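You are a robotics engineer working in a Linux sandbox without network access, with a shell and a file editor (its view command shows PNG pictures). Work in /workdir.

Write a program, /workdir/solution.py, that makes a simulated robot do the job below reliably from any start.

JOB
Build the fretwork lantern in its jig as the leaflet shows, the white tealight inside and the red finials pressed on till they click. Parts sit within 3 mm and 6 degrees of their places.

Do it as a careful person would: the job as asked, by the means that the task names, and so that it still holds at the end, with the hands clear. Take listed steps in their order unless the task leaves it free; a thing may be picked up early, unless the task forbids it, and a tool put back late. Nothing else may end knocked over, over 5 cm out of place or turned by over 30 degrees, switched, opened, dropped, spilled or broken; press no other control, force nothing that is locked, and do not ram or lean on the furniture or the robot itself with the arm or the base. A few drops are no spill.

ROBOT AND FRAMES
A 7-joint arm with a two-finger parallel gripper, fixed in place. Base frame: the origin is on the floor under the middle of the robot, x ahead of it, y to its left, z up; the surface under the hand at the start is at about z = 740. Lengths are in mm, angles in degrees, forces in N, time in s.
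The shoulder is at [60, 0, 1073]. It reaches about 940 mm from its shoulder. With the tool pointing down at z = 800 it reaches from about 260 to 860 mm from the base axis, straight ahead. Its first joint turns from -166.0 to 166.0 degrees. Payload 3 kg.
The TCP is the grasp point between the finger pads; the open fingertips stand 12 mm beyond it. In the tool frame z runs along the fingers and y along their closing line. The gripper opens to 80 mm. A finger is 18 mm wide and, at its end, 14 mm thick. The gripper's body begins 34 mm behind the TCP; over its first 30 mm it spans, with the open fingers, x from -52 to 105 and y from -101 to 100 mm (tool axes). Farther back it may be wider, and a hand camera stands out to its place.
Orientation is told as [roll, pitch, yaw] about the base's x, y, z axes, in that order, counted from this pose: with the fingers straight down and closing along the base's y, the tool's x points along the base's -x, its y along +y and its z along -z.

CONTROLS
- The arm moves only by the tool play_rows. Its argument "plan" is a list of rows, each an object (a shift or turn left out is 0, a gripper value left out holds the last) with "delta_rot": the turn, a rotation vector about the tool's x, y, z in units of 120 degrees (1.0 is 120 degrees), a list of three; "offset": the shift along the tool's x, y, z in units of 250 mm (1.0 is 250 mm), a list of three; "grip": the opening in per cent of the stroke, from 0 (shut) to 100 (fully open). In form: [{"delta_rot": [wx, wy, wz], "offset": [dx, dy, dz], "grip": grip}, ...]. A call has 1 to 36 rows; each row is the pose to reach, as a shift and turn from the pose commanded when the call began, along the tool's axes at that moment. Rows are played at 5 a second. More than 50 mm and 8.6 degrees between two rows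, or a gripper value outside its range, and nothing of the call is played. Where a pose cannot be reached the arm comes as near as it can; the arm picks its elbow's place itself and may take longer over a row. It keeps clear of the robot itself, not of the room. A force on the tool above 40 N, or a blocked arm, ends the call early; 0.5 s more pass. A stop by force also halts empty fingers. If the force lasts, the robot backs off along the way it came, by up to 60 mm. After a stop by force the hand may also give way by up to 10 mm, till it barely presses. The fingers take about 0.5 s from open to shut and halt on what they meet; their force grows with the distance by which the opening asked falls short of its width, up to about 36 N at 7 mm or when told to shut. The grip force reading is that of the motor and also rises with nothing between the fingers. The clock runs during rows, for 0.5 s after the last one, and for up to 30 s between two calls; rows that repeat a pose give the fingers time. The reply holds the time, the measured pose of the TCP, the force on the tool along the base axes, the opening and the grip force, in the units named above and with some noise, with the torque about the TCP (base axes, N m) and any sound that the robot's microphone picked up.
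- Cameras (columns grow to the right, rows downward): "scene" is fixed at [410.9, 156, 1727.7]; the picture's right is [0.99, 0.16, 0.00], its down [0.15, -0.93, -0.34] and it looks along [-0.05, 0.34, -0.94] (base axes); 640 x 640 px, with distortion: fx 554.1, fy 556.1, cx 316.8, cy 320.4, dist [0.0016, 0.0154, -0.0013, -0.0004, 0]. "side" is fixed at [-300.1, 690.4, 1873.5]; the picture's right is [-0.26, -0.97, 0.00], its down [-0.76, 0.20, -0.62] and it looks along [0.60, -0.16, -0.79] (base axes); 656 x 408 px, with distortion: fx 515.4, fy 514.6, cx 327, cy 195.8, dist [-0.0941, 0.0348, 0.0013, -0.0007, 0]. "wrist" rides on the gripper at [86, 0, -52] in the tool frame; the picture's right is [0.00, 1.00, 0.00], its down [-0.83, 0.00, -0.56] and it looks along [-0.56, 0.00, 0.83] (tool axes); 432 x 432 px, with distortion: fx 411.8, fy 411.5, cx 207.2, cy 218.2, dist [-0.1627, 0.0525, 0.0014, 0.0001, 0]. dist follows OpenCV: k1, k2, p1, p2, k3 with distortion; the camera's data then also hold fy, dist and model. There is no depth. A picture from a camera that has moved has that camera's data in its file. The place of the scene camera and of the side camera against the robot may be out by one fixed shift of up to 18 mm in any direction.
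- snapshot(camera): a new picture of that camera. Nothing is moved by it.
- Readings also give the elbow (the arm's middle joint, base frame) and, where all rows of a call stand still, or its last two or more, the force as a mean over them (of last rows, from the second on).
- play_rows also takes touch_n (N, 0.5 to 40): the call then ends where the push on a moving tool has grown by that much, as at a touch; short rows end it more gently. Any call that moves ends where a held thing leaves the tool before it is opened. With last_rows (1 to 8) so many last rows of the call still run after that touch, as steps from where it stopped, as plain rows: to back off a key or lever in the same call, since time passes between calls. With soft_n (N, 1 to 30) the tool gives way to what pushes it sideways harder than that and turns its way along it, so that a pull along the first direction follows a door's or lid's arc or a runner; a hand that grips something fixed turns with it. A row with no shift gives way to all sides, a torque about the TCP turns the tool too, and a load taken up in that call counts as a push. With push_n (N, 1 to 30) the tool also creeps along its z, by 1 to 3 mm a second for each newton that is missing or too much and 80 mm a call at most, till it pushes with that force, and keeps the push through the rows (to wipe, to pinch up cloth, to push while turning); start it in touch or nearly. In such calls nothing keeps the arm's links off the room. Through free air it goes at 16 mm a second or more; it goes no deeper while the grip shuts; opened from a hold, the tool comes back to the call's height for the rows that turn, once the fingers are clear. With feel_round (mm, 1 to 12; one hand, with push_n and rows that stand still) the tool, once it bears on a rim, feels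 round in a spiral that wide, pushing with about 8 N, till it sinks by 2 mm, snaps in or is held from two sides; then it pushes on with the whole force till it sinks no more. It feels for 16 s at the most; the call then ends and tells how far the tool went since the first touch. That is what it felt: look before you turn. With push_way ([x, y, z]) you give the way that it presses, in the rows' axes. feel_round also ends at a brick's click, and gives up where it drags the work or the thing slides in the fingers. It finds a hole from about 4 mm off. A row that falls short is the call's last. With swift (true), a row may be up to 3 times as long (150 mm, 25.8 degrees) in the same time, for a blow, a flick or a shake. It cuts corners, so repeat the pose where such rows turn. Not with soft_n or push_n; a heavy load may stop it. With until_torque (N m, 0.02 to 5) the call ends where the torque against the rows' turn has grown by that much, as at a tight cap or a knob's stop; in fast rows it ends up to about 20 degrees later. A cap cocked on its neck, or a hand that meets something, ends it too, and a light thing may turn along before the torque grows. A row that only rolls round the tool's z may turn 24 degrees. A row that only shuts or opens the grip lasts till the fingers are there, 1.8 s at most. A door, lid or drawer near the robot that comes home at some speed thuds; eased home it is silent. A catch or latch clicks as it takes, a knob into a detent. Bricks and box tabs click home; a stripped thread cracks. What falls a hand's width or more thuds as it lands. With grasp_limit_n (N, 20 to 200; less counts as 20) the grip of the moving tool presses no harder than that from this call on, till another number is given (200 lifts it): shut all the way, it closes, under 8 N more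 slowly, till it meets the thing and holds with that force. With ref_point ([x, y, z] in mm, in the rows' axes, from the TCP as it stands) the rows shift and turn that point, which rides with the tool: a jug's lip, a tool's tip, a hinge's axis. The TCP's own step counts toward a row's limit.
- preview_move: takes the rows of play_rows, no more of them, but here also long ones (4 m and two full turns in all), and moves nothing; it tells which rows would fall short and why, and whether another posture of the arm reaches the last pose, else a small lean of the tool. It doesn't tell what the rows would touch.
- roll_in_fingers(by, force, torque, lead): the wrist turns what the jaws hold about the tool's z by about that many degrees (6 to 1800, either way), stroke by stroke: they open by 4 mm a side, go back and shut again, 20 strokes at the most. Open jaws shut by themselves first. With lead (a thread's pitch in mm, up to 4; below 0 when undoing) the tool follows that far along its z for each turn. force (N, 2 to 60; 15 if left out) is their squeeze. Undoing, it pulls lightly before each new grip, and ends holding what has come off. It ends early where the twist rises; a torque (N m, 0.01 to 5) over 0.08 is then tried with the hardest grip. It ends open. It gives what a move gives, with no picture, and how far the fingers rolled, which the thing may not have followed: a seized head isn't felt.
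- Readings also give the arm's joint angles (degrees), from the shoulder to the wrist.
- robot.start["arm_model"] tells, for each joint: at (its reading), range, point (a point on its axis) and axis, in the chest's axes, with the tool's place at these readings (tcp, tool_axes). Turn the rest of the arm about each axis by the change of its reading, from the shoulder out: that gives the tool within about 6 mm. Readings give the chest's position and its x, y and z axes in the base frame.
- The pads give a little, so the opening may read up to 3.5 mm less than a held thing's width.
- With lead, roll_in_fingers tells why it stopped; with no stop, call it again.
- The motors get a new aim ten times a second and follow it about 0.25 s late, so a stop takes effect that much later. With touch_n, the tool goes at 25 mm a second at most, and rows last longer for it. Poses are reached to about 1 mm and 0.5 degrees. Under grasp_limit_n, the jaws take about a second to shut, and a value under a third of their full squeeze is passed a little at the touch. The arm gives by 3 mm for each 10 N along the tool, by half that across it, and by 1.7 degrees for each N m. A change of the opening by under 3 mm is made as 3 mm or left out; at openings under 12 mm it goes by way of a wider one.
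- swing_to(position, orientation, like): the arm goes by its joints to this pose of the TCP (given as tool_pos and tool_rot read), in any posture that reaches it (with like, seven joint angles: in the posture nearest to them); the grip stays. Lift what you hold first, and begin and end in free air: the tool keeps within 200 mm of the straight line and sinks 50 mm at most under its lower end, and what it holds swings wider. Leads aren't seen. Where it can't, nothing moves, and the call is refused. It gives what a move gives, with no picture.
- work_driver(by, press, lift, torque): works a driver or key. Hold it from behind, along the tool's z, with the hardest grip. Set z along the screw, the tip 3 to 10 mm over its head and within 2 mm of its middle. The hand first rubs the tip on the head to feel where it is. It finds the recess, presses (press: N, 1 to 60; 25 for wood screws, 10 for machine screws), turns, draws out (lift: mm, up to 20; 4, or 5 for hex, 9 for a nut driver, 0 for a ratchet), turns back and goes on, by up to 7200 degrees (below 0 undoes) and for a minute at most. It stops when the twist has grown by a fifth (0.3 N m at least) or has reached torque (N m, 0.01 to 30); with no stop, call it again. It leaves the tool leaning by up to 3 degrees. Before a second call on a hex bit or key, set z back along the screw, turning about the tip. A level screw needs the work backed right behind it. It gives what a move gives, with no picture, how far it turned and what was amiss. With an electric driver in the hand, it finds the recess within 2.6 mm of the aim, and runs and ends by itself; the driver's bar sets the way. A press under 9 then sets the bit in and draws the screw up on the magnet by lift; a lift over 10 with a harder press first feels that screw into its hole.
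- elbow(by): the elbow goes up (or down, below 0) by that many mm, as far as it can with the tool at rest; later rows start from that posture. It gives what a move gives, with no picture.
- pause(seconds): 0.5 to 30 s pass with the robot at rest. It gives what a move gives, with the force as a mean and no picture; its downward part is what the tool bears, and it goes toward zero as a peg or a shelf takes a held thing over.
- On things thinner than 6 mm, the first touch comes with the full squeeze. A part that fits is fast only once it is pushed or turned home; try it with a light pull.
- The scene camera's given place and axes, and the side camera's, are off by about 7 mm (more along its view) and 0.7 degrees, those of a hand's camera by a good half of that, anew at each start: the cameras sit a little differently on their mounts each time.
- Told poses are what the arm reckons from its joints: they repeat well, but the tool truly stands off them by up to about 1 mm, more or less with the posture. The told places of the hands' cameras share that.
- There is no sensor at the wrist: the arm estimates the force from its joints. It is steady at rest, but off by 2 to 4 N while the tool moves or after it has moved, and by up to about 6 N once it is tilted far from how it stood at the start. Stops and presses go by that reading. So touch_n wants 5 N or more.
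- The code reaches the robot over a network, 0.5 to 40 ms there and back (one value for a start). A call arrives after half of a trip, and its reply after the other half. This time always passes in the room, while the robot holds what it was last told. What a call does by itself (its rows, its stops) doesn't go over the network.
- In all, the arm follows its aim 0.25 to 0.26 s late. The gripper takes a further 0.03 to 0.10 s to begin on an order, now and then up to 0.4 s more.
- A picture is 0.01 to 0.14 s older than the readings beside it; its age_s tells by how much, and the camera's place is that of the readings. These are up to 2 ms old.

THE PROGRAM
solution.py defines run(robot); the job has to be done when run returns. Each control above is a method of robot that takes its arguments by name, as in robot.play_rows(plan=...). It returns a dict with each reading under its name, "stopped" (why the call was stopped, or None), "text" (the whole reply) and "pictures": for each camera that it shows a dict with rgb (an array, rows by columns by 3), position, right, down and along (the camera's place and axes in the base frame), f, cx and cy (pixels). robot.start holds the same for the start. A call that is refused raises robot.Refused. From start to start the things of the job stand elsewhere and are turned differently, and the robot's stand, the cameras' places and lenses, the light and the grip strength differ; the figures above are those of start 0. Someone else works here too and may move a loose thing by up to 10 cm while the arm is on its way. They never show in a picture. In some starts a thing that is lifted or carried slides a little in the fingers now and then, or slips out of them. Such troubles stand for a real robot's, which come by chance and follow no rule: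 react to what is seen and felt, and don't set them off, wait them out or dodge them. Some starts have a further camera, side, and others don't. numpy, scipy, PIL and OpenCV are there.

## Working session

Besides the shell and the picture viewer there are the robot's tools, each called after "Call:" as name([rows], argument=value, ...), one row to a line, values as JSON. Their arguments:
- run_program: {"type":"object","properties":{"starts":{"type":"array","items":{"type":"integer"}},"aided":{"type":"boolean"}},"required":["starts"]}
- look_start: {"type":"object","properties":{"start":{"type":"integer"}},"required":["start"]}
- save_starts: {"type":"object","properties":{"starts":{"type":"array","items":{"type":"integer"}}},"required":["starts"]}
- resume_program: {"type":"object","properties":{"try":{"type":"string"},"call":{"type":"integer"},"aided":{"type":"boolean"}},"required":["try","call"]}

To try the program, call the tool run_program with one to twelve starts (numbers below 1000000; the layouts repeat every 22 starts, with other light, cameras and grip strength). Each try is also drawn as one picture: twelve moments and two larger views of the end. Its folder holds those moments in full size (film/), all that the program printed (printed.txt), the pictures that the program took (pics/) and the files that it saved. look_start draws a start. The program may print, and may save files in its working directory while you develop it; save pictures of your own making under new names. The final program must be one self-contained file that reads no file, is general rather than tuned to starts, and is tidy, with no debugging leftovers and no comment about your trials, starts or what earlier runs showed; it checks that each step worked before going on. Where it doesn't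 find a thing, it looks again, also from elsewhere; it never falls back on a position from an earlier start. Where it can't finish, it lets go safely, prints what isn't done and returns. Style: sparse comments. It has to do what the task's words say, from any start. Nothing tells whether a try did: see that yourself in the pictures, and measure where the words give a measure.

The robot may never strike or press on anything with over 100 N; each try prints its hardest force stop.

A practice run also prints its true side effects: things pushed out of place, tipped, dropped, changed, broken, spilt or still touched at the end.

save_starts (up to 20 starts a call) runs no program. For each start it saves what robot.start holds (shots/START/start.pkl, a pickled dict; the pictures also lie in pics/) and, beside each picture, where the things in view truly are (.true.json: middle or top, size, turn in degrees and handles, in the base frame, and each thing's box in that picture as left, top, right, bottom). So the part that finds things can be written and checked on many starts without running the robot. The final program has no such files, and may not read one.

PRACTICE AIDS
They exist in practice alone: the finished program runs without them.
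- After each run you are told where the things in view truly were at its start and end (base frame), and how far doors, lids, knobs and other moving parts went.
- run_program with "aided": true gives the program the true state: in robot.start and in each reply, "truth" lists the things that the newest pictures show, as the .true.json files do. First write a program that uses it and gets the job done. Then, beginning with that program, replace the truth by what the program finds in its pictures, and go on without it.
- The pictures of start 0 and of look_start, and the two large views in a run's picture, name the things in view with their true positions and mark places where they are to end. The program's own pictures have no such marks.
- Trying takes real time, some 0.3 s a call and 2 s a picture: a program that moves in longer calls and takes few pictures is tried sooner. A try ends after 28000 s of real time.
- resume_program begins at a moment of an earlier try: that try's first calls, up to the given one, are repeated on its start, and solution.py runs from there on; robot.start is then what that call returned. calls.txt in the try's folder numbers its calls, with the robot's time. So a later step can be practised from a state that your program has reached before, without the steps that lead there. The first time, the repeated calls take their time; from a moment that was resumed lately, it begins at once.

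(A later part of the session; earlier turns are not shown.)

```bash
cd /workdir && sed -n 1,400p solution.py
```

```text
"""Builds the fretwork lantern: tealight, posts, panels, roof, finials."""
import contextlib
import functools
import itertools

import cv2
import numpy as np
from scipy.optimize import least_squares
from scipy.spatial.transform import Rotation

X, Y, Z = np.eye(3)
TOOL_DOWN = np.diag([-1.0, 1.0, -1.0])


class Trouble(Exception):
    """A step that could not be done."""


class Mishap(Trouble):
    """Something went wrong that a fresh look may put right."""


def vec(*v):
    return np.array(v, float)


def unit(v):
    return v / np.linalg.norm(v, axis=-1, keepdims=True)


def turn(rotvec):
    return Rotation.from_rotvec(np.asarray(rotvec, float), degrees=True).as_matrix()


def turn_of(R):
    return Rotation.from_matrix(R).as_rotvec(degrees=True)


def Rz(angle):
    return turn(Z * angle)


def tool(yaw, pitch=0.0, roll=0.0):
    return Rotation.from_euler("xyz", [roll, pitch, yaw], degrees=True).as_matrix() @ TOOL_DOWN


def heading(v):
    return float(np.degrees(np.arctan2(v[1], v[0])))


def wrap(angle, period=360.0):
    return (angle + period / 2) % period - period / 2


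def best(scored):
    return max(scored, key=lambda item: item[0])


class Pose:
    def __init__(self, p=(0, 0, 0), R=np.eye(3)):
        self.p, self.R = np.array(p, float), np.array(R, float)

    def __matmul__(self, other):
        return Pose(self(other.p), self.R @ other.R)

    def __call__(self, points):
        return np.asarray(points, float) @ self.R.T + self.p

    def __add__(self, shift):
        return Pose(self.p + shift, self.R)

    def inv(self):
        return Pose(-self.R.T @ self.p, self.R.T)

    def nudged(self, d):
        """Shifted by d[:3] and turned by d[3:], both in its own axes."""
        return self @ Pose(d[:3], turn(d[3:6]))

    def toward(self, other, share):
        return Pose(self.p + (other.p - self.p) * share, self.R @ turn(turn_of(self.R.T @ other.R) * share))

    def gap(self, other):
        return np.linalg.norm(other.p - self.p), np.linalg.norm(turn_of(self.R.T @ other.R))

    def at_height(self, z):
        return Pose([self.p[0], self.p[1], z], self.R)

    def turned(self, frame, angle):
        """Turned about the frame's z axis."""
        return frame @ Pose(R=Rz(angle)) @ frame.inv() @ self

    @property
    def yaw(self):
        return heading(self.R[:, 0])


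class Chain:
    """Kinematics of the arm, for many postures at once."""

    def __init__(self, start):
        model = start["arm_model"]
        chest = Pose(start["chest position"], np.array(start["chest axes"]).T)
        self.zero = np.array(model["at"])
        self.low, self.high = np.array(model["range"]).T
        self.points = chest(model["point"])
        self.axes = unit(np.array(model["axis"]) @ chest.R.T)
        self.tcp = chest @ Pose(model["tcp"], np.array(model["tool_axes"]).T)
        self.cross = np.array([np.cross(a, np.eye(3)).T for a in self.axes])

    def forward(self, q):
        angle = np.radians(np.atleast_2d(q) - self.zero)
        R, t = np.tile(np.eye(3), (len(angle), 1, 1)), np.zeros((len(angle), 3))
        axes, points = [], []
        for a, axis, point, K in zip(angle.T, self.axes, self.points, self.cross):
            axes.append(R @ axis)
            points.append(R @ point + t)
            R = R @ (np.eye(3) + np.sin(a)[:, None, None] * K + (1 - np.cos(a))[:, None, None] * (K @ K))
            t = points[-1] - R @ point
        return R @ self.tcp.p + t, R @ self.tcp.R, np.stack(axes, 1), np.stack(points, 1)

    def inverse(self, poses, seed=None):
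        """Easy postures for the poses, and by how many degrees each stays off the joint limits."""
        p, R = np.array([a.p for a in poses]), np.array([a.R for a in poses])
        if seed is None:
            q = np.tile(vec(0, 15, 0, 115, 0, 50, 0), (len(p), 1))
            wrist = p - 207 * R[:, :, 2]
            q[:, 0] = np.degrees(np.arctan2(wrist[:, 1], wrist[:, 0] - self.points[0, 0]))
            middle = (self.low[6] + self.high[6]) / 2
            q[:, 6] = middle + wrap(q[:, 0] - np.degrees(np.arctan2(-R[:, 0, 1], R[:, 1, 1])) - middle)
        else:
            q = np.broadcast_to(seed, (len(p), 7)).copy()
        for step in range(40):
            p_now, R_now, axes, points = self.forward(q)
            miss = np.c_[(p - p_now) / 300, Rotation.from_matrix(R @ R_now.transpose(0, 2, 1)).as_rotvec()]
            J = np.concatenate([np.cross(axes, p_now[:, None] - points) / 300, axes], 2).transpose(0, 2, 1)
            wish = np.clip(self.low + 25 - q, 0, None) - np.clip(q - self.high + 25, 0, None)
            wish = np.radians(wish - np.clip(q * vec(0, 0, 0.3, 0, 0.06, 0, 0), -4, 4)) * (step < 32)
            gain = np.linalg.solve(J @ J.transpose(0, 2, 1) + 1e-3 * np.eye(6), miss[..., None] - J @ wish[..., None])
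            dq = np.degrees(wish + (J.transpose(0, 2, 1) @ gain)[..., 0])
            q = np.clip(q + dq / np.maximum(1, np.abs(dq).max(1, keepdims=True) / 20), self.low, self.high)
        spare = np.minimum(q - self.low - vec(0, 0, 0, 24, 0, 0, 0), self.high - q).min(1)
        return q, np.where(np.abs(miss).max(1) < 2e-3, spare, -1.0)


# ---------------------------------------------------------------- pictures

class View:
    """A picture with its lens and the camera's pose."""

    def __init__(self, picture, pose=None):
        self.rgb = np.asarray(picture["rgb"])
        self.smooth = cv2.GaussianBlur(self.rgb.astype(np.float32), (0, 0), 0.6)
        axes = np.array([picture["right"], picture["down"], picture["along"]]).T
        self.pose = pose or Pose(picture["position"], Rotation.from_matrix(axes).as_matrix())
        self.focal = vec(picture["f"], picture.get("fy", picture["f"]))
        self.centre = vec(picture["cx"], picture["cy"])
        self.dist = np.array(picture.get("dist", np.zeros(5)), float)
        self.hidden = np.zeros(self.rgb.shape[:2], np.uint8)
        self.hand, self.evidence = None, {}
        self.depth = np.full(self.hidden.shape, np.inf)

    def project(self, points, pose=None):
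        pose = pose or self.pose
        c = (np.asarray(points, float) - pose.p) @ pose.R
        depth = np.maximum(c[..., 2], 1e-3)
        x, y = np.clip(c[..., 0] / depth, -1.2, 1.2), np.clip(c[..., 1] / depth, -1.2, 1.2)
        k1, k2, p1, p2, k3 = self.dist
        r = x * x + y * y
        g = 1 + r * (k1 + r * (k2 + r * k3))
        bent = [x * g + 2 * p1 * x * y + p2 * (r + 2 * x * x), y * g + p1 * (r + 2 * y * y) + 2 * p2 * x * y]
        return np.stack(bent, -1) * self.focal + self.centre

    def rays(self, pixels):
        flat = (np.asarray(pixels, float).reshape(-1, 1, 2) - self.centre) / self.focal
        flat = cv2.undistortPoints(flat, np.eye(3), self.dist)[:, 0]
        return np.c_[flat, np.ones(len(flat))] @ self.pose.R.T

    def on_level(self, pixels, z):
        rays = self.rays(pixels)
        return self.pose.p + rays * ((z - self.pose.p[2]) / rays[:, 2])[:, None]

    def sample(self, pixels, image=None):
        uv = np.asarray(pixels, np.float32)
        image = self.smooth if image is None else image
        flat = uv.reshape(-1, uv.shape[-2], 2)
        out = cv2.remap(image, flat[..., 0], flat[..., 1], cv2.INTER_LINEAR, borderMode=cv2.BORDER_REPLICATE)
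        return out.reshape(uv.shape[:-1] + image.shape[2:])

    def nearest(self, pixels, image):
        at = np.clip(np.rint(pixels), 0, np.array(image.shape[1::-1]) - 1).astype(int)
        return image[at[..., 1], at[..., 0]]

    def sees(self, pixels, border=3):
        inside = ((pixels >= border) & (pixels < np.array(self.rgb.shape[1::-1]) - border)).all(-1)
        return inside & (self.nearest(pixels, self.hidden) == 0)

    def block(self, boxes):
        """Notes for each pixel how far ahead the nearest of the boxes is."""
        rays = self.rays(np.indices(self.depth.shape)[::-1].reshape(2, -1).T)
        ways, depth = unit(rays), self.depth.reshape(-1)
        for box in boxes:
            toward, size = box.pose.p - self.pose.p, box.half @ box.half
            near = np.flatnonzero((ways @ toward) ** 2 > toward @ toward - size)
            ends = (np.outer((-1, 1), box.half) + toward @ box.pose.R)[..., None] / (rays[near] @ box.pose.R).T
            enter, leave = ends.min(0).max(0), ends.max(0).min(0)
            depth[near] = np.minimum(depth[near], np.where((enter > 0) & (enter < leave), enter, np.inf))

    def unblocked(self, points, pixels):
        return (points - self.pose.p) @ self.pose.R[:, 2] < self.nearest(pixels, self.depth) + 5

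    def cover(self, points, mask=None, grow=2):
        """Marks the convex hull of the points in the mask, by default as hidden."""
        mask = self.hidden if mask is None else mask
        hull = cv2.convexHull(np.rint(self.project(points)).astype(np.int32))
        cv2.fillConvexPoly(mask, hull, 1)
        if grow:
            cv2.polylines(mask, [hull], True, 1, 2 * grow + 1)
        return mask


class Edges:
    """Points on a thing's outline: place, direction, way out, and the change of colour on the way out."""

    def __init__(self, at, along, out, change):
        self.at = np.array(at, float).reshape(-1, 3)
        self.along, self.out, self.change = (
            np.broadcast_to(np.asarray(a, float), self.at.shape) for a in (along, out, change))

    def __len__(self):
        return len(self.at)

    def __add__(self, other):
        return Edges(*(np.vstack(pair) for pair in zip(self.parts(), other.parts())))

    def __radd__(self, zero):
        return self

    def __getitem__(self, pick):
        return Edges(*(a[pick] for a in self.parts()))

    def parts(self):
        return self.at, self.along, self.out, self.change

    def placed(self, pose):
        return Edges(pose(self.at), self.along @ pose.R.T, self.out @ pose.R.T, self.change)

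    def facing(self, eye):
        """The sine by which each edge's outer side looks at the eye."""
        return (unit(eye - self.at) * self.out).sum(1)


def line(a, b, out, change, step=2.5):
    a, b = np.asarray(a, float), np.asarray(b, float)
    return Edges(np.linspace(a, b, max(2, int(np.linalg.norm(b - a) / step) + 1)), unit(b - a), out, change)


def circle(centre, radius, change, count=24):
    a = np.linspace(0, 2 * np.pi, count, endpoint=False)
    out = np.c_[np.cos(a), np.sin(a), 0 * a]
    return Edges(np.asarray(centre, float) + radius * out, np.cross(Z, out), out, change)


def oblong(centre, half_x, half_y, change, step=2.5, trim=1.5):
    centre = np.asarray(centre, float)
    return sum(line(centre + s * a * u - (b - trim) * v, centre + s * a * u + (b - trim) * v, s * u, change, step)
               for a, u, b, v in ((half_x, X, half_y, Y), (half_y, Y, half_x, X)) for s in (1, -1))


def corners(low, high):
    return np.array([[x, y, z] for x in (low[0], high[0]) for y in (low[1], high[1]) for z in (low[2], high[2])], float)


def normals(view, edges):
    uv = view.project(edges.at)
    t = view.project(edges.at + 0.2 * edges.along) - uv
    n = np.c_[-t[:, 1], t[:, 0]] / (np.linalg.norm(t, axis=1, keepdims=True) + 1e-9)
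    side = ((view.project(edges.at + 0.2 * edges.out) - uv) * n).sum(1)
    return uv, n * np.where(side < 0, -1, 1)[:, None]


def contrast(step, change):
    """How strongly a colour step is of the expected kind; no expectation takes any step."""
    size = np.linalg.norm(change, axis=-1)
    return np.where(size > 0, (step * change).sum(-1) / (size + 1e-9), 0.6 * np.linalg.norm(step, axis=-1))


def trace(view, edges, reach):
    """Looks across each edge for the step in colour. Gives pixels, normals, found and in view."""
    uv, n = normals(view, edges)
    s = np.arange(-reach - 1.5, reach + 1.6, 0.25)
    profile = view.sample(uv[:, None] + n[:, None] * s[:, None])
    step, s = contrast(profile[:, 4:] - profile[:, :-4], edges.change[:, None]), s[2:-2]
    best = (step * (1 - 0.4 * (s / (reach + 1)) ** 2)).argmax(1)
    peak = step[np.arange(len(best)), best]
    weight = np.clip(step - 0.6 * peak[:, None], 0, None) * (np.abs(s - s[best][:, None]) < 1.6)
    offset = (weight * s).sum(1) / (weight.sum(1) + 1e-9)
    found = uv + n * offset[:, None]
    seen = view.sees(uv) & view.unblocked(edges.at, uv)
    return found, n, seen & view.sees(found) & (peak > 2.5) & (np.abs(offset) < reach), seen


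def response(view, edges, shifts, gap=2.0):
    """For each shift of the edges, how well the picture bears them out (to 1)."""
    uv, n = view.project(edges.at + shifts[:, None]), gap * normals(view, edges)[1]
    step = contrast(view.sample(uv + n) - view.sample(uv - n), edges.change)
    return (np.clip(step / 20, -0.5, 1) * view.sees(uv)).mean(1)


def grid(frame, reach, step):
    """Shifts in the frame's plane."""
    span = step * np.arange(-np.ceil(reach / step), np.ceil(reach / step) + 1)
    return (span[:, None, None] * frame.R[:, 0] + span[:, None] * frame.R[:, 1]).reshape(-1, 3)


def fit(sights, place, spread, reaches=(5, 3, 2, 1.5), start=None):
    """Fits the pose place(x) to (view, edges) pairs; spread is how far each of x is expected to go.

    Gives x and the share of the edges in view that agree with it.
    """
    spread = np.asarray(spread, float)
    x = np.zeros(len(spread)) if start is None else np.array(start, float)
    for reach in reaches:
        traced = [(view, edges.at, *trace(view, edges.placed(place(x)), reach)) for view, edges in sights]

        def misses(x):
            pose = place(x)
            return np.concatenate([((view.project(pose(at[ok])) - found[ok]) * n[ok]).sum(1)
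                                   for view, at, found, n, ok, _ in traced])

        soft = max(0.4, reach / 5)
        x = least_squares(lambda x: np.r_[soften(misses(x), soft), x / spread], x, method="lm", max_nfev=200).x
    in_view = sum(seen.sum() for *_, seen in traced)
    return x, (np.abs(misses(x)) < 1.0).sum() / max(in_view, 8)


def soften(miss, scale):
    """Residuals whose squares add up to a Cauchy loss."""
    return np.sign(miss) * scale * np.sqrt(np.log1p((miss / scale) ** 2))


def lathe(*profile):
    """Points round the z axis for (radius, height) pairs."""
    return np.vstack([circle([0, 0, z], r, 0, 48).at for r, z in profile])


def silhouette(pieces, eye, change, step=2.0):
    """The outline of convex pieces, each given by its points, as seen from the eye."""
    ahead = unit(np.vstack(pieces).mean(0) - eye)
    across = np.linalg.svd(ahead[None])[2][1:]

    def flat(points):
        return (500 * ((points - eye) @ across.T) / ((points - eye) @ ahead)[:, None]).astype(np.float32)

    rims = [piece[cv2.convexHull(flat(piece), returnPoints=False)[:, 0]] for piece in pieces]
    outline = []
    for rim in rims:
        sides = np.roll(rim, -1, 0) - rim
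        ends = np.cumsum(np.linalg.norm(np.cross(sides, ahead), axis=1))
        marks = np.arange(step / 2, ends[-1], step)
        i = np.searchsorted(ends, marks)
        at = rim[i] + sides[i] * (1 - (ends[i] - marks) / np.diff(ends, prepend=0)[i])[:, None]
        out = unit(np.cross(sides[i], at - eye))
        out *= np.sign(((at - rim.mean(0)) * out).sum(1))[:, None]
        free = np.ones(len(at), bool)
        for other in (flat(other) for other in rims if other is not rim):
            free &= [cv2.pointPolygonTest(other, uv.tolist(), True) < -0.5 for uv in flat(at)]
        outline.append(Edges(at, np.cross(out, unit(at - eye)), out, change)[free])
    return sum(outline)


def refine(views, shape, pose, frame, spread, reaches=(5, 3, 2, 1.5)):
    """Fits a shape's pose; spread is its expected shift and turn in the frame. Gives the share that agrees, and the pose."""
    def place(x):
        return frame.nudged(x) @ frame.inv() @ pose

    x = np.zeros(6)
    for stage in (reaches[:2], reaches[2:]):
        x, share = fit([(view, shape.edges(view, place(x))) for view in views], place, spread, stage, x)
    return share, place(x)


def locate(view, shape, guesses, frame, reach, spread):
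    """Searches the frame's plane round each guess, and refines the best."""
    pixel = np.linalg.norm(frame.p - view.pose.p) / view.focal[0]
    gap = np.clip(reach / pixel / 10, 1.5, 4)
    shifts, found = grid(frame, reach, gap * pixel), []
    for guess in guesses:
        score = response(view, shape.edges(view, guess).placed(guess), shifts, gap)
        score -= 0.05 * np.linalg.norm(shifts, axis=1) / reach
        found.append((score.max(), guess, shifts[score.argmax()]))
    found.sort(key=lambda item: -item[0])
    return best(refine([view], shape, guess + shift, frame + shift, spread) for _, guess, shift in found[:3])


# ---------------------------------------------------------------- the arm

FINGER_END, GENTLE, FIRM = 9.5, 20, 200
TILT = np.radians(34.25)
MOUNT = Pose([86.4, 0, -52], [[0, -np.cos(TILT), -np.sin(TILT)], [1, 0, 0], [0, -np.sin(TILT), np.cos(TILT)]])
```

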